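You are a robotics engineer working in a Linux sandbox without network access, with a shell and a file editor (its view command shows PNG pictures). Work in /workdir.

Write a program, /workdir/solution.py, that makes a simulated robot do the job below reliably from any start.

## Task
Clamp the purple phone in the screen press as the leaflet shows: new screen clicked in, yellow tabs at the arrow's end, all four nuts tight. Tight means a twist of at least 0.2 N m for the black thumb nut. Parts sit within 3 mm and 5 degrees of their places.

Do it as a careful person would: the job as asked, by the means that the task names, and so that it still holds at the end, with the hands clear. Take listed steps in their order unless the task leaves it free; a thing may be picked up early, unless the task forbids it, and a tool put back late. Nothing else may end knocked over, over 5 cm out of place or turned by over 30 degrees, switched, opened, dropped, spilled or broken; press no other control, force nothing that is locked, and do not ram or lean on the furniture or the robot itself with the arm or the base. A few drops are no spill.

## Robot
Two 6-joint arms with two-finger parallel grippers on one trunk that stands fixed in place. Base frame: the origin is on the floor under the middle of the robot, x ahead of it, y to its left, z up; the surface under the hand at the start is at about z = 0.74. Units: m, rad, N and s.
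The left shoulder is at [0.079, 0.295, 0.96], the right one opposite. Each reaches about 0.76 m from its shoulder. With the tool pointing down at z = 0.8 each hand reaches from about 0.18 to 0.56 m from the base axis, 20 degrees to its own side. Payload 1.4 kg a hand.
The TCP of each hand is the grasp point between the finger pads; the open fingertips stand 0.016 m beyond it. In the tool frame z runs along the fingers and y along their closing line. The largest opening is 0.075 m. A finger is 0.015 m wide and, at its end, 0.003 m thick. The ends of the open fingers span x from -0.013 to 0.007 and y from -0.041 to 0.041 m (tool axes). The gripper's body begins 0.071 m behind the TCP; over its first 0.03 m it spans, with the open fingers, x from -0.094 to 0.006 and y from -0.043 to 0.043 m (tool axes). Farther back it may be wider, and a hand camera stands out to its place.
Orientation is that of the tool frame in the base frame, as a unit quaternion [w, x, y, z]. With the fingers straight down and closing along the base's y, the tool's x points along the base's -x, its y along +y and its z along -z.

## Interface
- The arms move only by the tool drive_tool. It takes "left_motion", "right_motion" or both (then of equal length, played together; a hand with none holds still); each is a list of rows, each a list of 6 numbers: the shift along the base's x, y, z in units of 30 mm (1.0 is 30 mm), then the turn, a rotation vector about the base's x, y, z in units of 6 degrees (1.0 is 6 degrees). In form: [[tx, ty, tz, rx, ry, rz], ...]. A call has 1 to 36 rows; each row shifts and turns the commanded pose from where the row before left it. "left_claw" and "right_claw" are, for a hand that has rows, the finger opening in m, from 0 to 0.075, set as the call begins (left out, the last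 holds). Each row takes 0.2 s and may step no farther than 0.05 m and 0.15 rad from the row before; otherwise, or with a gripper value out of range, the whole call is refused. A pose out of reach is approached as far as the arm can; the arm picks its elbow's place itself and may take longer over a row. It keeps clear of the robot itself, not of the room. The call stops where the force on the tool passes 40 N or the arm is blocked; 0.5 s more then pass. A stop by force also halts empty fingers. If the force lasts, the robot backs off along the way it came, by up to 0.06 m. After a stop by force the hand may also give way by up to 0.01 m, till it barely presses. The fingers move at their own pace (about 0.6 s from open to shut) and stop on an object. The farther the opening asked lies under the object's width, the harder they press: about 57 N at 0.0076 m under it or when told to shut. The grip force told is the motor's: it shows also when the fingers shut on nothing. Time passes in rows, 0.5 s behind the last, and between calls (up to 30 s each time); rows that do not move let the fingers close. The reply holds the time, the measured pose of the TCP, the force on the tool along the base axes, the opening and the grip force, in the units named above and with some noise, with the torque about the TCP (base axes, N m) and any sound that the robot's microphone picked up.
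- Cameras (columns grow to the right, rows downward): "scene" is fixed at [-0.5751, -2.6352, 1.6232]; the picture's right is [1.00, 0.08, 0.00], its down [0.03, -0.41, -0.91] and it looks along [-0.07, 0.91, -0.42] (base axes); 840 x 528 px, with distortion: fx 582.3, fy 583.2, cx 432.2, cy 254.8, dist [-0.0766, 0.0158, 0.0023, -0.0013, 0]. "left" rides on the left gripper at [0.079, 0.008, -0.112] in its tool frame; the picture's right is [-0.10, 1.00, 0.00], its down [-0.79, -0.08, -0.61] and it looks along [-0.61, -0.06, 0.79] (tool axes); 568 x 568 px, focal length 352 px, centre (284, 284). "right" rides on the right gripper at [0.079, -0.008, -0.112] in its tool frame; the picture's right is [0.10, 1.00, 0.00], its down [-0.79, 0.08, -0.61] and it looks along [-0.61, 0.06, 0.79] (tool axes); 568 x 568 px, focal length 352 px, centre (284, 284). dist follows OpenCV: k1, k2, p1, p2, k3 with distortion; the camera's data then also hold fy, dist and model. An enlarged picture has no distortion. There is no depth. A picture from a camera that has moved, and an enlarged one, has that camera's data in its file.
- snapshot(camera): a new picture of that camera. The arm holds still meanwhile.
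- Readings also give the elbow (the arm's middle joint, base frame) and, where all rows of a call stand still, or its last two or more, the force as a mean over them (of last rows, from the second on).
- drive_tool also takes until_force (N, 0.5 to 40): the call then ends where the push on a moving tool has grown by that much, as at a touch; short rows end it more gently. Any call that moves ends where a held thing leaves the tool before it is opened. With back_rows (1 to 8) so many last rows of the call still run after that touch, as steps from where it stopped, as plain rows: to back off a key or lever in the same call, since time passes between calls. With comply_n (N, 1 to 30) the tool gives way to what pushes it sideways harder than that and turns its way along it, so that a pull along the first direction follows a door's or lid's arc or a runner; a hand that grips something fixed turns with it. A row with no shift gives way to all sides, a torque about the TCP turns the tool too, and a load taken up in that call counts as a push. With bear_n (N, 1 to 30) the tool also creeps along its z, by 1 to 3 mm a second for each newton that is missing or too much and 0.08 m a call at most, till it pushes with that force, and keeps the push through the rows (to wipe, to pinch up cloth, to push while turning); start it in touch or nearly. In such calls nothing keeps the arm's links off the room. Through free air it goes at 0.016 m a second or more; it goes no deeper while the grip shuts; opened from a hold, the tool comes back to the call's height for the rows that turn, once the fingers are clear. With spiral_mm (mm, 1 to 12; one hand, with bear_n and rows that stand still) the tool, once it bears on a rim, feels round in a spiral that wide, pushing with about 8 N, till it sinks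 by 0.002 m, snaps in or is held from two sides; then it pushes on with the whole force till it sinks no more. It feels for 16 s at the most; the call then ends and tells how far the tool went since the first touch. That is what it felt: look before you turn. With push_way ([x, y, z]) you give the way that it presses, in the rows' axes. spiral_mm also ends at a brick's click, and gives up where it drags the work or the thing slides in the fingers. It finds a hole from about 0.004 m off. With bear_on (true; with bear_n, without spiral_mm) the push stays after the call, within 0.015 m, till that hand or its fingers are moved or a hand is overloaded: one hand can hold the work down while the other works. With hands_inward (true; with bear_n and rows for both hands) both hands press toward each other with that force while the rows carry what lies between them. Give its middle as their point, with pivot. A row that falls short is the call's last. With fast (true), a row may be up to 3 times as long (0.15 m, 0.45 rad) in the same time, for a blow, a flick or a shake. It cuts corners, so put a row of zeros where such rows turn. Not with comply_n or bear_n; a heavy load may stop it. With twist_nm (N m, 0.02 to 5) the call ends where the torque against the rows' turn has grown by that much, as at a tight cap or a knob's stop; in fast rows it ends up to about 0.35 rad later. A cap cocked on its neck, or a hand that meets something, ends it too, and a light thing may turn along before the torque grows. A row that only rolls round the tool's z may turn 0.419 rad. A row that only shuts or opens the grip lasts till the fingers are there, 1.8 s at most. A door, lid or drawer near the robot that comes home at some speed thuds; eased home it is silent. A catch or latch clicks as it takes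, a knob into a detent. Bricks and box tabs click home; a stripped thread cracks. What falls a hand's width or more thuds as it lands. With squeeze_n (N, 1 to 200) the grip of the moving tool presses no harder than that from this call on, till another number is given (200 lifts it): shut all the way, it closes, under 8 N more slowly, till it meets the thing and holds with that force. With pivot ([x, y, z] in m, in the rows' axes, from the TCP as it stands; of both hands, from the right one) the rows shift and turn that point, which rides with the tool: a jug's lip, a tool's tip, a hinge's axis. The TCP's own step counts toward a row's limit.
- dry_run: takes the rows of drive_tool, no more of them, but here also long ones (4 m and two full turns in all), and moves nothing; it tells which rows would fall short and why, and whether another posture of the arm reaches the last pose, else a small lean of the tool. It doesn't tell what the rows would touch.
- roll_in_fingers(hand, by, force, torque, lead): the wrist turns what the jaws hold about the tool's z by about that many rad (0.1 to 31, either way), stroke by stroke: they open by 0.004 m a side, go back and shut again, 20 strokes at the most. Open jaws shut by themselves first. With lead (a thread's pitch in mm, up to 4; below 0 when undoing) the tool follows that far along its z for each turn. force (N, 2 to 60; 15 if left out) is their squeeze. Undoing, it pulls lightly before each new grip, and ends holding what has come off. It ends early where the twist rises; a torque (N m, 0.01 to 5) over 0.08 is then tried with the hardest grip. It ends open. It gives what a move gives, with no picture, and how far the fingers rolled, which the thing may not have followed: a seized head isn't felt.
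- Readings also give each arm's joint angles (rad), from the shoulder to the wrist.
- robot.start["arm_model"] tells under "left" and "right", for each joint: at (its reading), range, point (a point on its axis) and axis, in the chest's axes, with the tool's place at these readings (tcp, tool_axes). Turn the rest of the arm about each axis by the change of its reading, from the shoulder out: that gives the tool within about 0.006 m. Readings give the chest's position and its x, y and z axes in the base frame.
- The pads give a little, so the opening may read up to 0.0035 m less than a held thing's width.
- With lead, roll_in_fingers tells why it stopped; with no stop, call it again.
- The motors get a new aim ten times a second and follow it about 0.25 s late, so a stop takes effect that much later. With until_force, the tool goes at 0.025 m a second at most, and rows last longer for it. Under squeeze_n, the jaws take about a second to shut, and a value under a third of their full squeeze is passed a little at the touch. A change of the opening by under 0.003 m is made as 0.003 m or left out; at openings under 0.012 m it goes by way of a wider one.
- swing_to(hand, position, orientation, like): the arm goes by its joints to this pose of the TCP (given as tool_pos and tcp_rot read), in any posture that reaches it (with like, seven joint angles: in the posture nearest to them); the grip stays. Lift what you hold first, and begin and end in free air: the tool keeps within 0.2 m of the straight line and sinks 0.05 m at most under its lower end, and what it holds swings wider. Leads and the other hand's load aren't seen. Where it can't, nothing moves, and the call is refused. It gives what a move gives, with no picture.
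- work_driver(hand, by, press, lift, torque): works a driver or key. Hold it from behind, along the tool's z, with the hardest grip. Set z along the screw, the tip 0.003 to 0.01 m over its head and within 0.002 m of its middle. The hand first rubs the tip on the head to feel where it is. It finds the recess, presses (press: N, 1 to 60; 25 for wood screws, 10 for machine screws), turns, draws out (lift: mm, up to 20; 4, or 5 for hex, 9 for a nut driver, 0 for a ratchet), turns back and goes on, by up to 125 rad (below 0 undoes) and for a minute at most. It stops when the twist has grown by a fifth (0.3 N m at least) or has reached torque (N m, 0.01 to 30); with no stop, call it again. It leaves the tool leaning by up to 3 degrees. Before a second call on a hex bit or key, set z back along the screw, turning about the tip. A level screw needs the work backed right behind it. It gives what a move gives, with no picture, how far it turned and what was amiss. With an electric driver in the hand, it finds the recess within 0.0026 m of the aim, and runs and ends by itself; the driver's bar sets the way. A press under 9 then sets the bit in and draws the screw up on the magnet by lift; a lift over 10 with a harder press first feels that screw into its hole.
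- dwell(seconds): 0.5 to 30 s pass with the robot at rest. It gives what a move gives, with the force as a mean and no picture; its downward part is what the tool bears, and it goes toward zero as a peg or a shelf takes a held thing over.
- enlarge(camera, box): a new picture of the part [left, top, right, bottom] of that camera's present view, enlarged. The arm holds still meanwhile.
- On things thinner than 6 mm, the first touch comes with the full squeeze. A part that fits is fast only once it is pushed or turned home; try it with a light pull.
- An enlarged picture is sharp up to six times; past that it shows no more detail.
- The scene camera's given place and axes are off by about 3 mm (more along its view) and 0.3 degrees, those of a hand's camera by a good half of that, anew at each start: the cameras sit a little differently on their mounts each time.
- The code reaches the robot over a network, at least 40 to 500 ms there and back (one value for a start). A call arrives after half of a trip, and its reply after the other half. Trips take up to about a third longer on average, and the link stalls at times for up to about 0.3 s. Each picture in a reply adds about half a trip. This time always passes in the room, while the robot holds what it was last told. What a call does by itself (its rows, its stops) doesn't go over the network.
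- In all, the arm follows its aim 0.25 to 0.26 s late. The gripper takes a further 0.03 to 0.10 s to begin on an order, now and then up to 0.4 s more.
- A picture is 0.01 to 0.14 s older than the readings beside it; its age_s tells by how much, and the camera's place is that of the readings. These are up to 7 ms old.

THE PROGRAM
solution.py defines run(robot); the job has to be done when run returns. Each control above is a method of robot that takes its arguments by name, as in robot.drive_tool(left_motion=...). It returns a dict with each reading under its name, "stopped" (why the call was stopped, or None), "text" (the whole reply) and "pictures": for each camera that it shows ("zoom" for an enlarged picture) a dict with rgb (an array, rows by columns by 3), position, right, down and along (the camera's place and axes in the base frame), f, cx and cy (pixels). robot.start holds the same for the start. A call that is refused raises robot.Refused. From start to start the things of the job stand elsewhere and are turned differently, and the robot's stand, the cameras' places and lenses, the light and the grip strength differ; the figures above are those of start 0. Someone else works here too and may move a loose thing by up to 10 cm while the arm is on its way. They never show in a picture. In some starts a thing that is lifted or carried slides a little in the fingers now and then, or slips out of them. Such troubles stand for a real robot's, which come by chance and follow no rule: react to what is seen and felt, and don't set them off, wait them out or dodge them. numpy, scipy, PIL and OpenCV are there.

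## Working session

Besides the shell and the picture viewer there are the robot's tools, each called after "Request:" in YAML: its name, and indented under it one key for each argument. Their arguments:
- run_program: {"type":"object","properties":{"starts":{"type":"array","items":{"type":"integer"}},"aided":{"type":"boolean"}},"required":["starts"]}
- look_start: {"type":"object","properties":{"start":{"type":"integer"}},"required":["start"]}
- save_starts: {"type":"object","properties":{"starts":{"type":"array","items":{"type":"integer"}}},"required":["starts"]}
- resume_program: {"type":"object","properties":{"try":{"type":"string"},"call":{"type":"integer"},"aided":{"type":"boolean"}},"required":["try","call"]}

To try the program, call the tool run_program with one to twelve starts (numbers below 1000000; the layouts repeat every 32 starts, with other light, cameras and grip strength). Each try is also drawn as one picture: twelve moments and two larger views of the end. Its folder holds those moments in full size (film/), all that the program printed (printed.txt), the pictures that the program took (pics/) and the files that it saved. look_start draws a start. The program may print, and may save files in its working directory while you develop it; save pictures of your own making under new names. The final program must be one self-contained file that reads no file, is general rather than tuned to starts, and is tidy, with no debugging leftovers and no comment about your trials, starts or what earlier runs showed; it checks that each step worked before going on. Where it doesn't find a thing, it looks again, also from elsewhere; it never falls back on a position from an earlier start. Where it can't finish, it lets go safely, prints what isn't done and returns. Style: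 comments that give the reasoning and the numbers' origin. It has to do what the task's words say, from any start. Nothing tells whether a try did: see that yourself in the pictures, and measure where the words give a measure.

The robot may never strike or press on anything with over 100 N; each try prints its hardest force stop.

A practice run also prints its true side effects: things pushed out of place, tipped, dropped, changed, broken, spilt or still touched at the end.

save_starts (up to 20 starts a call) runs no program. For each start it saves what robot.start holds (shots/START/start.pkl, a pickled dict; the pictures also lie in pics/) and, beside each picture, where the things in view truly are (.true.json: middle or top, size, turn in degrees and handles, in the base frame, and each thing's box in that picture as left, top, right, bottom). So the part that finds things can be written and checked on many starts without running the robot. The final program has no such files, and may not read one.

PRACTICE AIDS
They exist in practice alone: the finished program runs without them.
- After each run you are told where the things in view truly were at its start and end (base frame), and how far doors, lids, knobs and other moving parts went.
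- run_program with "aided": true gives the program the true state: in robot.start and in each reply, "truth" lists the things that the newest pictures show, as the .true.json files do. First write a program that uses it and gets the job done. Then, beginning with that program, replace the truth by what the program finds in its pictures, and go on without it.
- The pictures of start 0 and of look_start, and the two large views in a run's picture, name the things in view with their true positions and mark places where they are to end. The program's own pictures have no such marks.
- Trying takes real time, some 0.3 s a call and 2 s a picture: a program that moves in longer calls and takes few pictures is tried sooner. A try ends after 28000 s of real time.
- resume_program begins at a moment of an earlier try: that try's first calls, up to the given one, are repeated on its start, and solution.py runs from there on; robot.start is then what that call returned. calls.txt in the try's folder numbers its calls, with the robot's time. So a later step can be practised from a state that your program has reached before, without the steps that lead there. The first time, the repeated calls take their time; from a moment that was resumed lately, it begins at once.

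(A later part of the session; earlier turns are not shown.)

```bash
cd /workdir; cat dev/src/60_plan* dev/src/57_map*
```

```text
# ---------------------------------------------------------------- choosing grips

# For each kind: the squeeze (N), the fingertips' heights over its underside (mm), and the ways across it as
# (turn of the tool, width, x of the middle, farthest offset along it). Thin parts overhang their 7 mm rails,
# so the tips may reach under them, where a slide in the fingers does no harm; on the mat they can't.
# Foam squashes, so the pad is held lightly.
GRIPS = {"stop": (30, [11.0], [(90, 21.4, -4.8, 10), (0, 68.0, -4.8, 0)]),
         "phone": (35, [-3.0, -0.5], [(0, 58.0, 0, 40)]),
         "screen": (15, [-4.0, -0.7], [(0, 54.1, 0, 40)]),
         "pad": (6, [-2.5, 0.5], [(0, 56.0, 0, 40)]),
         "plate": (50, [1.5], [(0, 57.0, 0, 40)]),
         "bar": (35, [1.5], [(0, 19.8, 0, 30)]),
         "nut": (25, [], [])}
TIP_HALF_WIDTH = 5.0
ALIKE = np.repeat([0.03, 18 * DEG], 3)
LONGEST_STROKE = 200 * DEG
TAKE_SPARE, PUT_SPARE = 0.014, 0.007   # how much wider than a thing the jaws stand


class Grasp:
    """A tool pose in a body's frame. Jaws that come down askew (approach) turn the thing as they shut."""

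    def __init__(self, pose, width, cost, approach=None):
        self.pose, self.width, self.cost = pose, width, cost
        self.approach = pose if approach is None else approach
        self.before = round(min(OPEN, width + TAKE_SPARE), 4) if approach is None else OPEN
        self.after = round(min(OPEN, width + PUT_SPARE), 4)


@lru_cache(maxsize=None)
def side_grasps(kind):
    lows, ways = GRIPS[kind][1:]
    found, body = [], solids(SHAPES[kind], np.eye(4))
    for low, way, pitch, lean, skew in product(lows, ways, range(-20, 51, 10), (0, -4, 4), (0, -10, 10, -20, 20)):
        turn, width, centre, farthest = way
        height = low + TIP_HALF_WIDTH * abs(np.sin(pitch * DEG)) + width / 4 * abs(np.sin(lean * DEG))
        tool = pointing(0, pitch * DEG, lean * DEG) @ shift(z=-FINGERTIP * MM)
        askew = rot_z(skew * DEG) @ tool
        if skew and (kind == "stop" or gap(solids(hand_shape(OPEN), raised(askew, height * MM)), body, 0.01) < 0.002):
            continue
        cost = abs(pitch) / 15 + abs(lean) + abs(skew) / 5 + 1.5 * (width > 65) + 0.8 * (low != lows[0])
        for flip, offset in product((0, 180), (0, -5, 5, -10, 10, -20, 20, -30, 30, -40, 40)):
            if abs(offset) <= farthest:
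                place = shift(centre * MM) @ rot_z((turn + flip) * DEG) @ shift(offset * MM, 0, height * MM)
                found.append(Grasp(place @ tool, width * MM, cost + abs(offset) / 20, place @ askew if skew else None))
    return sorted(found, key=lambda grasp: grasp.cost)


def round_grasp(kind, turn, pitch, cost=0.0):
    """Across a nut's head or a stop's length, from any side, with the tips 5 to 7 mm past the middle.
    The pads' middle is 2 mm off the TCP."""
    middle, width = (shift(z=(NUT_HEAD + NUT_TOP) / 2 * MM), 0.025) if kind == "nut" else (shift(-0.003, 0, 0.013), 0.068)
    past = 7 - 2 * abs(np.sin(pitch))
    return Grasp(middle @ pointing(turn, pitch) @ shift(2 * MM, 0, (past - FINGERTIP) * MM), width, cost)


def tipped(kind, pose):
    return tilt_of(pose) > {"nut": 10 * DEG, "stop": 45 * DEG}.get(kind, np.pi)


def grasps(kind, pose):
    """The ways to hold a thing that lies at this pose, the plainest first."""
    if kind != "nut" and not tipped(kind, pose):
        return side_grasps(kind)
    # A leaning nut is held by the level line across its head.
    turns = np.array([0, np.pi]) + (np.arctan2(-pose[2, 1], -pose[2, 0]) if kind == "nut" else 0)
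    if kind == "nut" and not 10 * DEG < tilt_of(pose) < 170 * DEG:
        turns = np.arange(0, 360, 15) * DEG
    found = []
    for turn, pitch in product(turns, np.arange(-180, 180, 5) * DEG):
        slant = np.pi - tilt_of(pose @ pointing(turn, pitch))
        if slant < 50 * DEG:
            found.append(round_grasp(kind, turn, pitch, (abs(pitch) + slant) / (30 * DEG)))
    return sorted(found, key=lambda grasp: grasp.cost)


def headroom(arm, pose, lift):
    """Joint room at a pose and on the way straight up from it; the very top may be all but out of reach."""
    return min(arm.room_at(pose), arm.room_at(raised(pose, lift)) + 0.02)


def clearance(pose, opening, obstacles, enough=0.006):
    """Room round the hand and under it."""
    hand = solids(hand_shape(opening, SOLID_CUTS), pose)
    return min(gap(hand, obstacles, enough), min(solid[2][2] for solid in hand) - TABLE)


def strain(arm, pose, opening, lift, obstacles):
    """What it costs to have the hand at this pose; infinite where it can't be there."""
    joints = headroom(arm, pose, lift)
    if joints < 0.025:
        return np.inf
    space = clearance(pose, opening, obstacles)
    if space < 0.002:
        return np.inf
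    return max(0.0, 0.11 - joints) * 30 + max(0.0, 0.005 - space) / MM * 0.6


class FreeSpace:
    """Where the mat has been seen bare, on a 5 mm grid."""

    XS, YS = np.arange(0.15, 0.6, 0.005), np.arange(-0.35, 0.55, 0.005)

    def __init__(self):
        self.points = np.stack(np.meshgrid(self.XS, self.YS, [TABLE], indexing="ij"), -1)[:, :, 0]
        self.bare = np.zeros(self.points.shape[:2], bool)

    def add(self, view):
        pixels = view.project(self.points)
        shown = view.sees(pixels)
        u, v = np.rint(pixels[shown]).astype(int).T
        self.bare[shown] |= membership(view.rgb[v, u], "green") > 0.5

    def distances(self, bodies):
        """For each cell, how far it is from anything but bare mat."""
        free = cv2.morphologyEx(self.bare.astype(np.uint8), cv2.MORPH_CLOSE, np.ones((2, 2)))
        for body in bodies:
            for corners, *_ in solids(body.pieces, body.pose):
                cells = (corners[:, 1::-1] - [self.YS[0], self.XS[0]]) / 0.005
                cv2.fillConvexPoly(free, cv2.convexHull(np.rint(cells).astype(np.int32)), 0)
        return cv2.distanceTransform(np.pad(free, 1), cv2.DIST_L2, 5)[1:-1, 1:-1] * 0.005

    def spots(self, kind, bodies, attitude=np.eye(4)):
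        """(cost, pose) for places on the bare mat where a thing of this kind could lie so, the best first."""
        distances = self.distances(bodies)
        corners = apply(attitude, np.vstack([piece.points for piece in SHAPES[kind]]))
        rim = corners[ConvexHull(corners[:, :2]).vertices]
        rim = np.vstack([rim + (np.roll(rim, 1, 0) - rim) * part for part in (0, 0.25, 0.5, 0.75)])
        footprint = np.unique(np.vstack([rim * part for part in (0, 0.33, 0.66, 1)]).round(3), axis=0)
        places = self.points[8:72:3, 36:150:3].reshape(-1, 3)
        found = []
        for yaw in np.arange(0, 360, 15) * DEG:
            cells = (places[:, None, :2] + apply(rot_z(yaw), footprint)[:, :2] - [self.XS[0], self.YS[0]]) / 0.005
            cells = np.clip(np.rint(cells).astype(int), 0, np.array(distances.shape) - 1)
            space = distances[cells[..., 0], cells[..., 1]].min(1)
            # Room round the thing counts most, then a place that both arms reach with ease.
            costs = np.maximum(0.0, 0.04 - space) * 60 + np.hypot(places[:, 0] - 0.34, places[:, 1] - 0.08) * 4
            found += [(costs[k], flat(*places[k, :2], TABLE - corners[:, 2].min(), yaw) @ attitude)
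                      for k in np.flatnonzero(space > 0.012)]
        return sorted(found, key=lambda spot: spot[0])[:1500]


class Way:
    """One carry as planned: by which arm, with which grasp and to which of the targets."""

    def __init__(self, cost=np.inf, arm=None, grasp=None, index=None, target=None):
        self.cost, self.arm, self.grasp, self.index, self.target = cost, arm, grasp, index, target


class Planner:
    """Plans carries of one kind of thing among given obstacles. Targets are (cost, pose), cheapest first.
    Tool poses like those that have failed cost extra."""

    def __init__(self, arms, kind, obstacles, failed=()):
        self.arms, self.kind, self.obstacles, self.failed, self.known = arms, kind, obstacles, failed, {}

    def strain(self, arm, pose, opening, lift):
        key = (arm.hand, opening, lift, np.rint(pose * 2e3).astype(int).tobytes())
            alike = sum(norm(between(pose, other) / ALIKE) < 1 for other in self.failed)
            self.known[key] = strain(arm, pose, opening, lift, self.obstacles) + 1.5 * alike

    def taking(self, arm, grasp, pose):
        return grasp.cost + self.strain(arm, pose @ grasp.approach, grasp.before, 0.015)

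    def direct(self, start, targets, lift, limit=np.inf):
        best = Way(limit)
        for grasp, arm in product(grasps(self.kind, start), self.arms if targets else []):
            if grasp.cost + targets[0][0] >= best.cost:
                break
            taking = self.taking(arm, grasp, start)
            for index, (cost, target) in enumerate(targets):
                if taking + cost >= best.cost:
                    break
                cost += taking + self.strain(arm, target @ grasp.pose, grasp.after, lift)
                if cost < best.cost:
                    best = Way(cost, arm, grasp, index, target)
        return best

    def endings(self, start, targets, lift, count=6):
        """The cheapest few (cost, arm, grasp) that serve at a target."""
        found = []
        for grasp, arm in product(grasps(self.kind, start), self.arms):
            if len(found) == count and grasp.cost >= found[-1][0]:
                break
            if grasp.approach is grasp.pose:
                cost = min(cost + self.strain(arm, target @ grasp.pose, grasp.after, lift) for cost, target in targets)
                if np.isfinite(cost):
                    found = sorted(found + [(cost + grasp.cost, arm, grasp)], key=lambda item: item[0])[:count]
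        return found

    def relayed(self, start, spots, targets, lift, limit=np.inf):
        """The first of two carries: to a spot from which the thing can be brought to a target."""
        endings, priced = self.endings(spots[0][1], targets, lift) if spots else [], []
        for cost, spot in spots if endings else []:
            cost += min(ending - grasp.cost + self.taking(arm, grasp, spot) for ending, arm, grasp in endings)
            if cost < limit:
                priced.append((cost, spot))
            if len(priced) == 250:
                break
        return self.direct(start, sorted(priced, key=lambda spot: spot[0]), 0.015, limit)


# How a hand works a nut: with this grasp it turns from the yaw first to the yaw last (base's axes).
Stroke = namedtuple("Stroke", "arm grasp first last")


def best_stroke(arms, seat, obstacles):
    """The longest stroke round a stud. Far ones are reached only with the hand pitched, which shortens it."""
    best, best_worth, step = None, 0.0, 5 * DEG
    for pitch, arm in product((0, 10, -10, 20, -20, 30, 35, 40, 45, 50), arms):
        grasp = round_grasp("nut", 0.0, pitch * DEG)
        if LONGEST_STROKE - abs(pitch) * DEG <= best_worth:
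            break
        # Counted from the yaw at which the roll joint is farthest out of its range.
        yaws = np.arctan2(*(swivel_axis(arm.hand) - seat[:3, 3])[1::-1]) - yaw_of(seat) + np.arange(72) * step
        poses = [seat @ rot_z(yaw) @ grasp.pose for yaw in yaws]
        free = [headroom(arm, pose, 0.018) > 0.05 and clearance(pose, grasp.before, obstacles) > 0.005
                for pose in poses]
        edges = np.flatnonzero(np.diff(np.r_[0, free, 0])).reshape(-1, 2)
        for low, high in yaws[edges - [0, 1]]:
            length = min(high - low, LONGEST_STROKE)
            if length - abs(pitch) * DEG * min(1, length / np.pi) > best_worth:
                best_worth = length - abs(pitch) * DEG * min(1, length / np.pi)
                best = Stroke(arm, grasp, (high + low + length) / 2, (high + low - length) / 2)
    return best


# A thing that lies level on a known surface: its place and turn are open, the rest is all but known.
LYING = np.r_[0.05, 0.05, 0.3 * MM, np.array([0.15, 0.15, 20]) * DEG]
# The same for a thing that has just been found again, lying squarely or leaning on something.
SQUARE = np.r_[np.array([3, 3, 0.5]) * MM, np.array([0.3, 0.3, 4]) * DEG]
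LEANING = np.r_[np.array([4, 4, 4]) * MM, np.array([5, 5, 5]) * DEG]
# What a stray thing may lie on: mat, rest, rails, base, bed, stops, plate, bars.
SURFACES = TABLE + np.array([0, REST_TOP, RAIL_TOP, PLATE_TOP, BED_TOP, 30, 42, 49, 59]) * MM
SINGLE = ("base", "phone", "screen", "pad")
# Sightings nearer than this (m) are of the same thing; the bars lie only 55 mm apart.
SAME = {"bar": 0.027, "stop": 0.04}


def levelled(pose, height):
    return flat(pose[0, 3], pose[1, 3], TABLE + height * MM, yaw_of(pose))


def turned_like(seen, pose):
    """Where a picture doesn't tell the two ends apart, they are taken to lie as in pose."""
    return seen.pose @ rot_z(np.pi * (not seen.ends_known and seen.pose[:3, 0] @ pose[:3, 0] < 0))


def register(world, arm, view, kinds):
    """Put what a survey picture shows of these kinds on the map, or improve what is on it."""
    view.tool = arm.tool
    area, guesses = work_area(view), {}
    for kind in kinds:
        for seen in detect(view, kind, world.tool_covariance(arm), area):
            known = [body for body in world.of_kind(kind) if norm((body.pose - seen.pose)[:2, 3]) < SAME.get(kind, 0.06)
                     and turned_like(seen, body.pose)[:3, 0] @ body.pose[:3, 0] > 0.9]
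            if not known and (seen.ends_known or kind in TWO_WAY):
                known = [Body(kind, levelled(seen.pose, LOOKS[kind][1]))]
                world.enter(known[0], LYING)
            if known and not known[0].on:
                guesses[known[0]] = turned_like(seen, known[0].pose)
    return world.observe(arm, view, list(guesses), (4, 3, 2.5), guesses)


def register_nuts(world, view):
    """Put the dark spots that could be nuts on the map; how each one lies is seen later, from close by."""
    seen = []
    for place, patch in dark_spots(view):
        known = [body for body in world.of_kind("nut") if norm(body.pose[:2, 3] - place[:2]) < 0.02]
        nut = known[0] if known else Body("nut", flat(*place[:2], TABLE, 0))
        others = [solid for body in world.bodies if body.kind != "nut" for solid in solids(body.pieces, body.pose)]
        if nut in seen or gap(solids(nut.pieces, raised(nut.pose, 0.005)), others, 0.001) < -0.006:
            continue
        if not known:
            world.enter(nut, LYING)
        nut.support = fit_nut(view, patch, world.bodies).support
        seen.append(nut)
    return seen


def strays(world, view, kind, tool_covariance):
    """What a picture shows of a kind beyond the things on the map, each with the attitude it is nearest to."""
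    if kind == "nut":
        found = [(fit_nut(view, patch, world.bodies), None) for _, patch in dark_spots(view)]
    else:
        found = [(body, rot_y(tip * DEG)) for tip in ((0, 90, -90) if kind == "stop" else (0,))
                 for body in detect(view, kind, tool_covariance, work_area(view), kind != "base", rot_y(tip * DEG))]
    for body, attitude in found:
        shape = view.silhouette(body.pieces, body.pose) > 0
        if (body.ends_known or kind in TWO_WAY) and shape.any() and all(
                view.silhouette(other.pieces, other.pose)[shape].mean() < 0.6 for other in world.of_kind(kind)):
            yield body, attitude


def explanations(view, body, attitude):
    """One picture leaves open how far off a thing is. These are the poses along its line of sight at which
    it would lie squarely on some surface, and lastly the leaning one that was seen."""
    pose = body.pose
    if attitude is not None:
        pose = flat(*pose[:3, 3], np.arctan2(-pose[0, 1], pose[1, 1])) @ attitude
    centre, eye = apply(body.pose, body.pieces[0].points).mean(0), view.camera[:3, 3]
    for level in SURFACES[:1] if body.kind == "base" else SURFACES:
        lying = grounded(body.kind, pose, level)
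        now = apply(lying, body.pieces[0].points).mean(0)
        yield shift(*(eye + (centre - eye) * (now[2] - eye[2]) / (centre[2] - eye[2]) - now)) @ lying, SQUARE
    yield body.pose, LEANING


def agreement(views, body, sigma, scene):
    """Fit a body to several pictures in turn; gives the share of its outline that all of them then bear out."""
    covariance, found, sought = spread(sigma), 0.0, 20.0
    for last, (view, tool_covariance) in product((False, True), views):
        prior, tool = spread(FIXED, FIXED), view.tool
        prior[:6, :6] += 0.0 if last else covariance
        prior[6:, 6:] += tool_covariance
        posterior = fit(view, [body], prior, scene, (2.5,) if last else (6, 3, 2.5))
        view.tool = tool
        if last:
            found, sought = found + body.support * body.samples, sought + body.samples
        else:
            covariance = posterior[:6, :6] + spread(sigma / 4)
    return found / sought


def relocate(world, views, kind):
    """Enter the one stray thing of a kind that the pictures agree on best, if there is any."""
    tried = []
    for view, tool_covariance in views:
        for seen, attitude in strays(world, view, kind, tool_covariance):
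            for pose, sigma in explanations(view, seen, attitude):
                body = Body(kind, pose)
                near = [item for item in views if item[0].sees(item[0].project(pose[:3, 3]))]
                tried.append((agreement(near, body, sigma, world.bodies) - 0.04 * (sigma is LEANING), body, sigma))
    score, body, sigma = max(tried, key=lambda item: item[0], default=(0.0, None, None))
    if score > 0.55:
        world.enter(body, sigma)
    return score > 0.55


def light_behind_fingers(view):
    """Whether the black fingertips stand out all round."""
    tips = view.silhouette(view.fingers[::4], view.tool)
    hand = cv2.dilate(view.silhouette(view.fingers, view.tool), np.ones((3, 3)), iterations=6)
    behind = cv2.dilate(tips, np.ones((3, 3)), iterations=25) > hand
    return np.mean(view.rgb[behind].mean(-1) < 105) < 0.02


def near_edge(view):
    """x of the table's near edge; where the mat fills the picture to its top, it is a little nearer still."""
    rows, columns = np.nonzero((membership(view.rgb, "green") > 0.8) & (view.rgb[..., 1] > 110))
    x = np.percentile(view.on_level(np.c_[columns, rows], TABLE)[:, 0], 1)
    return x - (0.035 if np.mean(rows < 5) > 0.005 else 0.005)
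```

```bash
cd /workdir; cat dev/src/55_find* dev/src/20_shapes*; cat dev/dbg.py dev/d11.py
```

```text
# ---------------------------------------------------------------- finding things anywhere in a picture

MAT = np.array([112.0, 157.0, 140.0])   # the green mat's colour where the rests come out neutral
REST_TOP, RAIL_TOP = 5.0, 12.0
# For each kind: the colour of its patch, and the height (mm) at which it lies at first.
LOOKS = {"base": ("red", 0), "phone": ("purple", RAIL_TOP), "screen": ("dark", RAIL_TOP), "pad": ("yellow", RAIL_TOP),
         "bar": ("red", RAIL_TOP), "stop": ("blue", 0), "plate": ("silver", RAIL_TOP)}


def white_balance(rgb, last):
    """Gains that give the mat its known colour; past 1.8 it is only the mat in the hand's shadow."""
    mat = membership(rgb.astype(np.float32), "green") > 0.7
    gain = MAT / np.median(rgb[mat], axis=0) if mat.sum() > 8000 else last
    return gain if gain.mean() < 1.8 else last


def work_area(view):
    """Pixels that show the table within the arms' reach and are clear of the hand."""
    grid = np.stack(np.meshgrid(*map(np.arange, view.size)), -1)
    ground = view.on_level(grid, TABLE)
    hand = cv2.dilate(view.silhouette(view.fingers, view.tool), np.ones((3, 3)), iterations=int(view.f / 90))
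    return (ground[..., 0] > 0.13) & (ground[..., 0] < 0.76) & (np.abs(ground[..., 1]) < 0.72) & (hand == 0)


def patches(view, colour, area, thinnest=1):
    """The filled patches of a colour, as masks, without spurs thinner than so many pixels."""
    smooth = cv2.GaussianBlur(view.rgb, (0, 0), 1.2 if colour == "silver" else 0.7)
    top, tint = smooth.max(-1), (smooth[..., 2] - smooth[..., 1]) / (smooth.max(-1) + 12)
    if colour == "silver":
        masks = [(tint > least) & (tint < 0.15) & (top > 150) for least in (0.005, 0.02, 0.035)]
    elif colour == "dark":
        # Shadows are nearly as dark, so several limits are tried; those on the mat are a little green.
        masks = [(top < most) & (top - smooth.min(-1) < 30) for most in (32, 42, 56, 75, 105)]
        masks.append(masks[-1] & (membership(smooth, "green") < 0.5))
    else:
        masks = [membership(smooth, colour) > 0.5]
    for mask in masks:
        mask = cv2.morphologyEx((mask & area).astype(np.uint8), cv2.MORPH_CLOSE, np.ones((3, 3)),
                                iterations=3 if colour in ("purple", "red") else 1)
        mask = cv2.morphologyEx(mask, cv2.MORPH_OPEN, np.ones((thinnest, thinnest)))
        for contour in cv2.findContours(mask, cv2.RETR_EXTERNAL, cv2.CHAIN_APPROX_SIMPLE)[0]:
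            if colour != "blue":
                contour = cv2.convexHull(contour)
            if cv2.contourArea(contour) > 120:
                patch = cv2.drawContours(np.zeros_like(mask), [contour], -1, 1, -1)
                # Only the phone is a ring of its colour; inside it are a dark and a pale part.
                if colour == "purple" or mask[patch > 0].mean() > 0.75:
                    yield patch


def middle(mask):
    moments = cv2.moments(mask, True)
    return np.array([moments["m10"], moments["m01"]]) / max(moments["m00"], 1)


def contour_of(patch):
    return cv2.findContours(patch, cv2.RETR_EXTERNAL, cv2.CHAIN_APPROX_SIMPLE)[0][0][:, 0]


def extent(view, patch, z):
    """Length (m) and direction of a patch that is taken to lie at this height."""
    _, sides, angle = cv2.minAreaRect((view.on_level(contour_of(patch), z)[:, :2] / MM).astype(np.float32))
    return max(sides) * MM, (angle + 90 * (sides[1] > sides[0])) * DEG


def patches_by_tab(view, area, z=TABLE + 0.03):
    """On the press the screen's black runs into shadows, but its tab (25 mm long) tells where it would lie."""
    tab = SHAPES["screen"][1].points.mean(0)
    for patch in patches(view, "yellow", area):
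        length, along = extent(view, patch, z)
        for turn in (np.pi / 2, -np.pi / 2) if 0.019 < length < 0.032 else ():
            pose = flat(*view.on_level(middle(patch), z), along + turn) @ shift(*-tab)
            shape = view.silhouette(SHAPES["screen"], pose)
            if np.percentile(view.rgb[shape > 0].mean(-1), 70) < 90:
                yield shape


def lay_on(view, patch, pieces, pose):
    """Slide a pose along the table till its silhouette lies on the patch; gives their overlap too."""
    z = apply(pose, pieces[0].points)[:, 2].mean()
    aim = view.on_level(middle(patch), z)
    pose = shift(*(aim - apply(pose, pieces[0].points).mean(0))) @ pose
    mask = view.silhouette(pieces, pose)
    if mask.any():
        pose = shift(*(aim - view.on_level(middle(mask), z))) @ pose
        mask = view.silhouette(pieces, pose)
    return cv2.countNonZero(mask & patch) / cv2.countNonZero(mask | patch), pose


def yellow_end(view, body):
    """How yellow the place of the body's tab or arrow is, less the place it would have if turned round."""
    mark = next(piece for piece in body.pieces if piece.mark and piece.colour in ("yellow", "tab"))
    inner = mark.points.mean(0) + 0.4 * (mark.points - mark.points.mean(0))
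    shades = []
    for pose in (body.pose, body.pose @ rot_z(np.pi)):
        pixels = view.project(apply(pose, inner))
        u, v = np.rint(pixels[view.sees(pixels)]).astype(int).T
        shades.append(membership(view.rgb[v, u], "yellow").sum() / len(inner))
    return shades[0] - shades[1]


def detect(view, kind, tool_covariance, area, astray=False, attitude=np.eye(4)):
    """Bodies of a kind that the picture shows, placed as seen from the tool's believed pose.
    One that has gone astray may lean, and lie anywhere from the mat up to the top of the stack."""
    colour = LOOKS[kind][0]
    levels = TABLE + np.array([0, 12, 25, 40, 55] if astray else [LOOKS[kind][1]]) * MM
    doubt = np.r_[0.02, 0.02, 0.008 if astray else 0.001, np.array([8, 8, 15] if astray else [0.3, 0.3, 15]) * DEG]
    pieces = SHAPES[kind][:3 if kind == "stop" else 1]
    length = np.ptp(pieces[0].points, axis=0).max()
    tool, found = view.tool, []
    if kind in ("screen", "plate") and not astray:
        # The open phone is dark inside and has a pale frame.
        for patch in patches(view, "purple", area):
            area = area & (patch == 0) if patch.sum() > 1500 else area
    for patch in chain(patches(view, colour, area), patches_by_tab(view, area) if kind == "screen" and astray else ()):
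        size, along = extent(view, patch, levels[0] + 0.01)
        if not 0.75 < size / length < 1.6:
            continue
        turns = np.arange(0, 360, 10) if kind == "stop" else (-8, -4, 0, 4, 8)
        tried = sorted((lay_on(view, patch, pieces, flat(0, 0, z, along + turn * DEG) @ grounded(kind, attitude))
                        for turn, z in product(turns, levels)), key=lambda item: -item[0])
        # A stop seen from its back looks much like one turned round, so both ways are fitted.
        tried = tried[:1] + [item for item in tried if item[1][:3, 1] @ tried[0][1][:3, 1] < -0.8][:1]
        fitted = []
        for overlap, pose in tried:
            if overlap > 0.62:
                body = Body(kind, pose)
                covariance = spread(doubt, np.zeros(6))
                covariance[6:, 6:] = tool_covariance + 1e-10 * np.eye(6)
                fit(view, [body], covariance, reaches=(12, 8, 5, 3, 2.5)[not astray:])
                body.pose, view.tool = tool @ inv(view.tool) @ body.pose, tool
                fitted.append(body)
        body = max(fitted, key=lambda body: body.merit, default=None)
        if body is None or body.merit < 0.1 or any(norm((body.pose - old.pose)[:2, 3]) < 0.015 for old in found):
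            continue
        shape = view.silhouette(pieces, body.pose)
        if area[shape > 0].mean() < 0.85 or not view.sees(view.project(apply(body.pose, pieces[0].points)), -8).all():
            continue
        if kind in ("base", "phone", "screen"):
            vote = yellow_end(view, body)
            body.ends_known = abs(vote) > 0.4
            body.pose = body.pose @ rot_z(np.pi * (vote < 0))
        found.append(body)
    return found


def dark_spots(view, ground=TABLE):
    """Dark patches of a nut's size (17 by 26 to 29 by 31 mm across the line of sight), with their places."""
    eye, found = view.camera[:3, 3], []
    thinnest = int(view.f * 0.002 / (eye[2] - TABLE)) * 2 + 1
    for patch in patches(view, "dark", work_area(view), thinnest):
        place = view.on_level(middle(patch), ground + 0.01)
        rays = view.rays(contour_of(patch))
        rim = rays / np.linalg.norm(rays, axis=1, keepdims=True) * norm(place - eye)
        across = np.linalg.svd([place - eye])[2][1:]
        sides = cv2.minAreaRect((rim @ across.T / MM).astype(np.float32))[1]
        fresh = all(cv2.countNonZero(patch ^ old) > 0.1 * cv2.countNonZero(old) for old in found)
        if min(sides) > 13 and 22 < max(sides) < 38 and fresh:
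            found.append(patch)
            yield place, patch


def adjust_nut(view, pose, scene, leeway):
    """A nut fitted from this pose, from which it may lean by about leeway degrees."""
    nut, tool = Body("nut", pose), view.tool
    sigma = np.array([5, 5, 2.5]) * MM, np.array([1, 1, 0.1 if leeway < 2 else 1]) * leeway * DEG
    fit(view, [nut], spread(*sigma, FIXED), scene, np.array([5, 3, 2]) * view.f / 500)
    view.tool = tool
    return nut


def fit_nut(view, patch, scene, ground=TABLE + REST_TOP / 2 * MM):
    """The nut that explains a dark patch best; upright unless another way fits clearly better. It may lie
    upright, upside down, on its rim, or leaning. Its apparent size tells the mat from a rest."""
    ways = [(0, 0), (180, 0)] + list(product((25, 45, 68, 90), range(0, 360, 20)))
    laid = [lay_on(view, patch, SHAPES["nut"][:2], grounded("nut", rot_z(heading * DEG) @ rot_y(tilt * DEG), ground))
            for tilt, heading in ways]
    fitted = []
    for index, (_, pose) in enumerate(laid[:2] + sorted(laid[2:], key=lambda item: -item[0])[:4]):
        nut = adjust_nut(view, pose, scene, 1 if index < 2 else 12)
        if index < 2 or tilt_of(nut.pose) > 12 * DEG:
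            fitted.append((nut.merit + (0.08 if index == 0 else 0), nut))
    return max(fitted, key=lambda item: item[0])[1]


# ---------------------------------------------------------------- shapes

class Piece:
    """A convex solid, or a flat mark on a top (1) or bottom (-1) face. Its outline is looked for
    in the given colour."""

    def __init__(self, points_mm, colour=None, mark=0):
        self.points = np.array(points_mm, float) * MM
        self.colour, self.mark = colour, mark
        self.planes = None
        if not mark:
            planes = ConvexHull(self.points).equations
            self.planes = planes[np.unique(planes.round(5), axis=0, return_index=True)[1]]


def rounded(length, width, radius, z, x=0.0, y=0.0):
    """Outline of a rectangle with round corners at height z."""
    points = []
    for quarter, (sx, sy) in enumerate([(1, 1), (-1, 1), (-1, -1), (1, -1)]):
        for a in np.linspace(quarter, quarter + 1, 5 if radius else 1) * np.pi / 2:
            points.append([x + sx * (length / 2 - radius) + radius * np.cos(a),
                           y + sy * (width / 2 - radius) + radius * np.sin(a), z])
    return points


def slab(length, width, radius, bottom, top, x=0.0, y=0.0):
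    return rounded(length, width, radius, bottom, x, y) + rounded(length, width, radius, top, x, y)


def circle(diameter, z, x=0.0, y=0.0, corners=24):
    return [[x + diameter / 2 * np.cos(a), y + diameter / 2 * np.sin(a), z]
            for a in np.arange(corners) * 2 * np.pi / corners]


def rod(diameter, bottom, top, x=0.0, y=0.0, corners=24):
    return circle(diameter, bottom, x, y, corners) + circle(diameter, top, x, y, corners)


QUADRANTS = [(1, 1), (-1, -1), (1, -1), (-1, 1)]

# All sizes are in mm, measured by fitting these shapes to enlarged hand-camera pictures. Each origin
# is the middle of the underside. The arrow and the yellow tabs lie towards -x, a stop's wings towards +x.
TABLE = 0.74
PLATE_TOP, BED_TOP, STUD_TOP = 16.0, 22.0, 70.0
PIN_X, STUD_X, STUD_Y, STOP_HOLE_X = 76.0, 36.0, 46.0, -7.6
NUT_HEAD, NUT_TOP = 6.7, 17.0


def bevelled(length, width, radius, height, bevel):
    return (slab(length, width, radius, bevel, height - bevel)
            + slab(length - 2 * bevel, width - 2 * bevel, radius - bevel, 0, height))


SHAPES = {
    "base": [Piece(slab(109.6, 47.7, 4, PLATE_TOP, BED_TOP - 0.4), "red"),
             Piece([[-80.5, -49.2, PLATE_TOP], [-64.1, -55.4, PLATE_TOP], [-64.1, -43, PLATE_TOP]], "yellow", mark=1),
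             Piece(slab(200, 120, 7.6, 0, 14.8)),
             Piece(rounded(199.4, 119.1, 7.5, 15), "grey", mark=1),
             Piece(rounded(200, 120, 7.6, 2.7), "dark", mark=1)]
    + [Piece(rod(5.9, 56.6, STUD_TOP - 1.7, i * STUD_X, j * STUD_Y, 16) + circle(4.2, STUD_TOP, i * STUD_X, j * STUD_Y, 16),
             "steel") for i, j in QUADRANTS]
    + [Piece(rod(5.6, PLATE_TOP, 56.2, i * STUD_X, j * STUD_Y, 8)) for i, j in QUADRANTS]
    + [Piece(rod(5, PLATE_TOP, 27.3, i * PIN_X, j * 20, 8)) for i, j in QUADRANTS],
    "stop": [Piece([[x, y, z] for y in (-34, 34) for x, z in [(-15.5, 0), (-15.5, 26), (3.3, 26), (5.9, 23.3), (5.9, 0)]],
                   "blue")]
    + [Piece([[x, s * y, z] for x in (5.9, 15.5) for y, z in [(29.6, 0), (29.6, 23), (32.5, 26), (34, 26), (34, 0)]],
             "blue") for s in (1, -1)]
    + [Piece(circle(7.3, 26, STOP_HOLE_X, y), "dark", mark=1) for y in (-20, 20)],
    "phone": [Piece(bevelled(124, 58, 8.6, 7, 0.9), "purple"),
              Piece(rounded(12.2, 25.2, 0, 7, -49.4), "yellow", mark=1),
              Piece(rounded(114.3, 50, 0, 7), "unpurple", mark=1)]
    + [Piece(slab(108, 0.8, 0, 5, 8, 0, y), "purple") for y in (-28.7, 28.7)]
    + [Piece(slab(0.8, 42, 0, 5, 8, x, 0), "purple") for x in (-61.7, 61.7)],
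    "screen": [Piece(bevelled(120, 54.1, 6.2, 3, 0.8), "dark"),
               Piece(rounded(11.9, 25.2, 0, 2.9, -49.8), "tab", mark=1)],
    "pad": [Piece(bevelled(122, 55.9, 5.9, 8, 0.5), "yellow")],
    "plate": [Piece(bevelled(123, 57, 6, 10, 0.5)), Piece(rounded(122.4, 56.4, 6, 10), "silver", mark=1)],
    "bar": [Piece(slab(114, 19.8, 0, 0, 10), "red")]
    + [Piece(circle(7.2, 10, x), "dark", mark=1) for x in (-STUD_Y, STUD_Y)],
    "nut": [Piece(rod(26.2, NUT_HEAD, NUT_TOP, corners=36), "dark"), Piece(rod(15, 0, NUT_HEAD), "dark"),
            Piece(circle(6.6, NUT_TOP), "dark", mark=1), Piece(circle(6.6, 0), "dark", mark=-1)],
    "leaflet": [Piece([[x, y, z] for y in (-300, 300) for x, z in [(0, 0), (200, 0), (180, 265)]])],
}
# In the phone the screen's black edge runs into shadows, and only its tab is a safe mark.
INLAID_SCREEN = [Piece(SHAPES["screen"][0].points / MM), SHAPES["screen"][1]]
TWO_WAY = ("bar", "pad", "plate")   # these look and work the same when turned round

FINGERTIP = 16.0
# Cuts through a finger in the tool frame: z, x on the camera's side, x on the far side, thickness.
FINGER_CUTS = ((16, 5.0, -5.0, 1.6), (14, 6.0, -6.8, 2.8), (-12.6, 7.1, -26.1, 6.6), (-36, 8.2, -46, 15.1),
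               (-54, 8.8, -68, 22))
# For keeping clear of things. Felt against a stud, the far side is solid out to a straight line.
# The last 6 mm are left off, so that what the tips stand just above doesn't count.
SOLID_CUTS = ((10, 6.1, -9.7, 3.4), (-12.6, 7.1, -30.2, 6.6), (-36, 8.2, -51.6, 15.1), (-54, 8.8, -68, 22))

# A 45 mm case behind the lens, square to the camera's view.
CAMERA_CASE = Piece([[x, y, z] for y in (-32, 32) for x, z in [(59, -125), (97, -96), (119, -124), (81, -153)]])


@lru_cache(maxsize=None)
def hand_shape(opening, profile=FINGER_CUTS):
    """Both fingers, their slides, the gripper's body and the camera, for an opening in m."""
    half, pieces = opening / 2 / MM, []
    for s in (1, -1):
        cuts = [[[x, s * (half + y), z] for x in (near, far) for y in (0, thick)] for z, near, far, thick in profile]
        pieces += [Piece(np.vstack(cuts[:-2]), "dark"), Piece(cuts[-3] + cuts[-2], "dark"),
                   Piece(cuts[-2] + cuts[-1], "dark"), Piece(slab(103, 24, 0, -72, -51, -40.5, s * (half + 11)))]
    return pieces + [Piece(slab(104, 100, 0, -170, -60, -44)), CAMERA_CASE]


def grounded(kind, pose, level=0.0):
    """The pose, raised till the thing's lowest point is at this height."""
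    return raised(pose, level - min(apply(pose, piece.points)[:, 2].min() for piece in SHAPES[kind]))


def solids(pieces, pose):
    """The convex pieces as they stand: corners, planes and the box round them."""
    back, out = inv(pose), []
    for piece in pieces:
        if not piece.mark:
            corners = apply(pose, piece.points)
            out.append((corners, piece.planes @ back, corners.min(0), corners.max(0)))
    return out


def gap(first, second, enough):
    """A lower bound for the distance between two lists of solids, followed up to enough."""
    least = enough
    if not first or not second:
        return least
    lows, highs = np.array([solid[2] for solid in second]), np.array([solid[3] for solid in second])
    for corners, planes, low, high in first:
        for k in np.flatnonzero(np.maximum(lows - high, low - highs).max(1) < least):
            others, other_planes = second[k][:2]
            least = min(least, max((others @ planes[:, :3].T + planes[:, 3]).min(0).max(),
                                   (corners @ other_planes[:, :3].T + other_planes[:, 3]).min(0).max()))
    return least


# ---- development hooks
import pickle, time, traceback
np.set_printoptions(precision=1, suppress=True, linewidth=200)
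LOG = []
VERBOSE = []
def say(*a):
    VERBOSE.append(' '.join(str(x) for x in a))
def six(d): return np.r_[d[:3] / MM, d[3:] / DEG]
_look = Arm.look
def look(self, at=None, radius=None):
    v = _look(self, at, radius)
    import sys
    f = sys._getframe(1)
    LOG.append(dict(tag=f.f_code.co_name + '<' + f.f_back.f_code.co_name, hand=self.hand, t=self.reply['time_s'], call=NCALL[0],
                    reply={k: x for k, x in self.reply.items() if k not in ('pictures', 'arm_model', 'truth')},
                    png=cv2.imencode('.jpg', np.rint(v.rgb / np.float32(self.gain)).astype(np.uint8), [1, 97, cv2.IMWRITE_JPEG_SAMPLING_FACTOR, 0x111111])[1], gain=self.gain.copy(), f=v.f, c=v.centre + .5, tool=v.tool.copy(), mount=self.mount.copy(),
                    width=self.width, held=self.held and self.world.bodies.index(self.held), bodies=[(b.kind, b.pose.copy()) for b in self.world.bodies]))
    say(f'  [pic {len(LOG) - 1} call {NCALL[0]} t {self.reply["time_s"]:.0f} {LOG[-1]["tag"]}]')
    return v
Arm.look = look
NCALL = [0]; TRUTH = []; YAW0 = {}
class Spy:
    def __init__(s, r): s.r = r; s.start = r.start; s.Refused = r.Refused
    def __getattr__(s, n):
        def f(**k):
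            NCALL[0] += 1
            out = getattr(s.r, n)(**k)
            if out.get('stopped') or 'short by' in out['text'] or out.get('sound') or 'heard' in out['text']:
                say('  call', NCALL[0], n, 'stopped', (out.get('stopped') or '')[:90], [l for l in out['text'].split('\n') if 'short' in l or 'sound' in l or 'heard' in l])
            if out.get('truth') and 'pictures' in out: TRUTH[:] = out['truth']
            return out
        return f
_drive = Arm.drive
def finish():
    pickle.dump(LOG, open('log.pkl', 'wb'))
    open('v.txt', 'w').write('\n'.join(VERBOSE) + '\n')
_glance = Workshop.glance
def glance(self, arm, *a, **k):
    t = arm.tool; h = arm.in_hand
    found = _glance(self, arm, *a, **k)
    LOG[-1].update(tool=arm.tool, bodies=[(b.kind, b.pose.copy()) for b in self.world.bodies])
    say('   tool', six(between(t, arm.tool)), ' '.join(f'{b.kind}:{b.support:.2f}' for b in found),
        *(('held', f'{arm.held.support:.2f}', six(between(h, arm.in_hand))) if arm.held else ()))
    return found
Workshop.glance = glance
def trace(cls, name, after=None):
    orig = getattr(cls, name)
    def f(self, *a, **k):
        r = orig(self, *a, **k)
        if after: after(self, r, *a, **k)
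        return r
    setattr(cls, name, f)
def force(a): return np.array(a.reply[a.hand + '_force'])
trace(Arm, 'settle', lambda s, r, pose, *a, **k: say('  settle', s.hand, six(between(pose, s.tool)), 'F', force(s)))
trace(Arm, 'grip', lambda s, r, o, *a, **k: say('  grip', s.hand, o, '->', s.width, s.reply[s.hand + '_finger_force'], 'F', force(s)))
trace(Workshop, 'sight_nut', lambda s, r, arm, n: say('  nut', r, n.pose[:3, 3] / MM, round(tilt_of(n.pose) / DEG), round(n.support, 2)))
_misfit = misfit
def misfit(body, pose):
    r = _misfit(body, pose); say('   misfit', body.kind, np.array(r) / MM, six(between(pose, body.pose))); return r
def describe(g):
    R = g.pose[:3, :3]
    return f'yaw {np.arctan2(-R[0,1],R[1,1])/DEG:.0f} pitch {np.arctan2(-R[2,0],-R[2,2])/DEG:.0f} lean {np.arcsin(R[2,1])/DEG:.0f} tip {apply(g.pose,[0,0,.016])/MM}'
def save(w, name):
    rb = w.robot; w.robot = None
    for a in w.arms.values(): a.robot = None; a.reply = {k: v for k, v in a.reply.items() if k != 'pictures'}
    st = dict(arms={h: {k: v for k, v in a.__dict__.items() if k not in ('world', 'held')} for h, a in w.arms.items()},
              held={h: a.held and w.world.bodies.index(a.held) for h, a in w.arms.items()},
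              bodies=[(b.kind, b.pose, w.world.slots[b]) for b in w.world.bodies], on=[bool(b.on) for b in w.world.bodies], slots={h: w.world.slots[a] for h, a in w.arms.items()},
              cov=w.world.covariance, bare=w.free.bare, parked=w.parked, edge=w.edge, clicked=rb.clicked, call=NCALL[0],
              pics={h: {k: (np.zeros((568, 1, 1), np.uint8) if k == 'rgb' else v) for k, v in p.items()} for h, p in rb.start['pictures'].items() if h in SIDE})
    pickle.dump(st, open(name + '.state', 'wb')); w.robot = rb
    for a in w.arms.values(): a.robot = rb
    say('== saved', name, 'at call', NCALL[0])
def restore(cls, robot, blob):
    import base64, zlib
    st = pickle.loads(zlib.decompress(base64.b64decode(blob)))
    w = cls.__new__(cls); w.robot = robot; w.world = World(); w.free = FreeSpace(); w.free.bare = st['bare']
    w.failed = []; w.taken_at = None; robot.clicked = st.get('clicked', True); w.parked = st['parked']; w.edge = st['edge']; w.sightings = {}; w.arms = {}; w.world.covariance = st['cov']; NCALL[0] = st['call']
    robot.start = dict(robot.start); robot.start['pictures'] = st['pics']
    for k, p, s in st['bodies']:
        b = Body(k, p); w.world.bodies.append(b); w.world.slots[b] = s; w.sightings[b] = 1
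    for b, on in zip(w.world.bodies, st.get('on', [])):
        if on:
            b.on = w.world.of_kind('base')[0]
            if b.kind == 'screen': b.pieces = INLAID_SCREEN
    for h, d in st['arms'].items():
        a = Arm.__new__(Arm); a.hold_width = 0.0; a.__dict__.update(d); a.robot = robot; a.world = w.world; w.world.slots[a] = st['slots'][h]
        a.held = None if st['held'][h] is None else w.world.bodies[st['held'][h]]; w.arms[h] = a
    return w

def way_text(w): return 'X' if not w.arm else f'{w.arm.hand} {w.cost:.1f} {describe(w.grasp)}{" skew" if w.grasp.approach is not w.grasp.pose else ""} to {w.target[:3,3]/MM}'
trace(Planner, 'direct', lambda s, r, *a, **k: say('plan', s.kind, way_text(r)))
trace(Arm, 'bear_down', lambda s, r, aims, f, **k: say('bear', f, k, 'z', round(s.tool[2, 3] / MM, 1), 'F', force(s), 't', round(s.reply['time_s'])))
_move = World.move
def move(self, body, change):
    say('caught up', body.kind, six(between(body.pose, change @ body.pose))); _move(self, body, change)
World.move = move
trace(Workshop, 'take', lambda s, r, a, b, g: say('take', b.kind, r))
trace(Workshop, 'put', lambda s, r, *a, **k: say('put', r))
trace(Job, 'sits', lambda s, r, a, b, *k: say('sits', b.kind, r, round(b.support, 2)))

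def tq(a): return np.array(a.reply[a.hand+'_ft_torque'])
_turn = Job.turn_nut
Job.height = lambda s, nut: (inv(s.base.pose) @ nut.pose)[2, 3] - 0.0585
def quadrant(s, nut): return QUADRANTS.index(tuple(np.sign((inv(s.base.pose) @ nut.pose)[:2, 3]).astype(int)))
def true_yaw(i):
    for t in TRUTH:
        if 'press base' in t['name']: YAW0['base'] = flat(*t['centre'], t['yaw'] * DEG)
    if 'base' in YAW0:
        p = apply(YAW0['base'], [QUADRANTS[i][0] * .036, QUADRANTS[i][1] * .046, 0])
        for t in TRUTH:
            if 'nut' in t['name'] and norm(np.array(t['centre'][:2]) - p[:2]) < 0.01: return t['yaw'] * DEG
def turn_nut(s, k, nut, sq, tw, *a):
    i = quadrant(s, nut); err = ''
    if i not in YAW0 and true_yaw(i) is not None: YAW0[i] = true_yaw(i) + s.turns[nut]
    r = _turn(s, k, nut, sq, tw, *a)
    if i in YAW0 and true_yaw(i) is not None: err = round(wrap(YAW0[i] - true_yaw(i) - s.turns[nut]) / DEG)
    say('turn', i, f'h {s.height(nut)/MM:.2f} sup {nut.support:.2f} tw {tw} got {r[0]/DEG:.0f} {r[1]} Tz {tq(k.arm)[2]} count {s.turns[nut]/DEG:.0f} err {err} F', force(k.arm))
    return r
Job.turn_nut = turn_nut
trace(Job, 'stroke_for', lambda s, k, n: say('stroke', n.pose[:3,3]/MM, k.arm.hand, describe(k.grasp), round((k.first-k.last)/DEG)))
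trace(Job, 'press_on', lambda s, r, b: say('click', r))
trace(Job, 'swivel', lambda s, r, b: say('swivel', b.kind, b.pose[:3,3]/MM, yaw_of(b.pose)/DEG))
trace(Job, 'find_again', lambda s, r, b: say('found', b.kind, [(x.pose[:3,3]/MM, round(tilt_of(x.pose)/DEG)) for x in s.loose(b.kind)]))
trace(Job, 'search', lambda s, r, *a, **k: say('searched'))
trace(Job, 'map_things', lambda s, r, *a, **k: say('mapped, missing', s.missing()))
trace(Job, 'seat_cost', lambda s, r, p: say('seat cost', p[:2,3]/MM, round(yaw_of(p)/DEG), round(r,1)))
def _init(self, *a):
    Exception.__init__(self, *a); say('trouble', NCALL[0], *a)
Trouble.__init__ = _init
STEPS = ['survey', 'base', 'stop', 'phone', 'screen', 'click', 'pad', 'plate', 'bar', 'nut', 'tighten']
def steps(w, first='survey', last='tighten'):
    t0 = time.time(); name = None
    try:
        for name in STEPS[STEPS.index(first):STEPS.index(last) + 1]:
            {'survey': w.survey, 'base': w.place_base, 'click': w.click_in, 'tighten': w.tighten}.get(name, lambda: w.install(name))()
            save(w, name)
        say('== DONE', NCALL[0], round(time.time() - t0))
    except Exception:
        say('== FAILED in', name, NCALL[0], traceback.format_exc()[-900:])
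    try: w.withdraw()
    except Exception: say('== withdraw failed', traceback.format_exc()[-600:])
    finish()
def run(robot):
    steps(Job(Ears(Spy(robot))))
```

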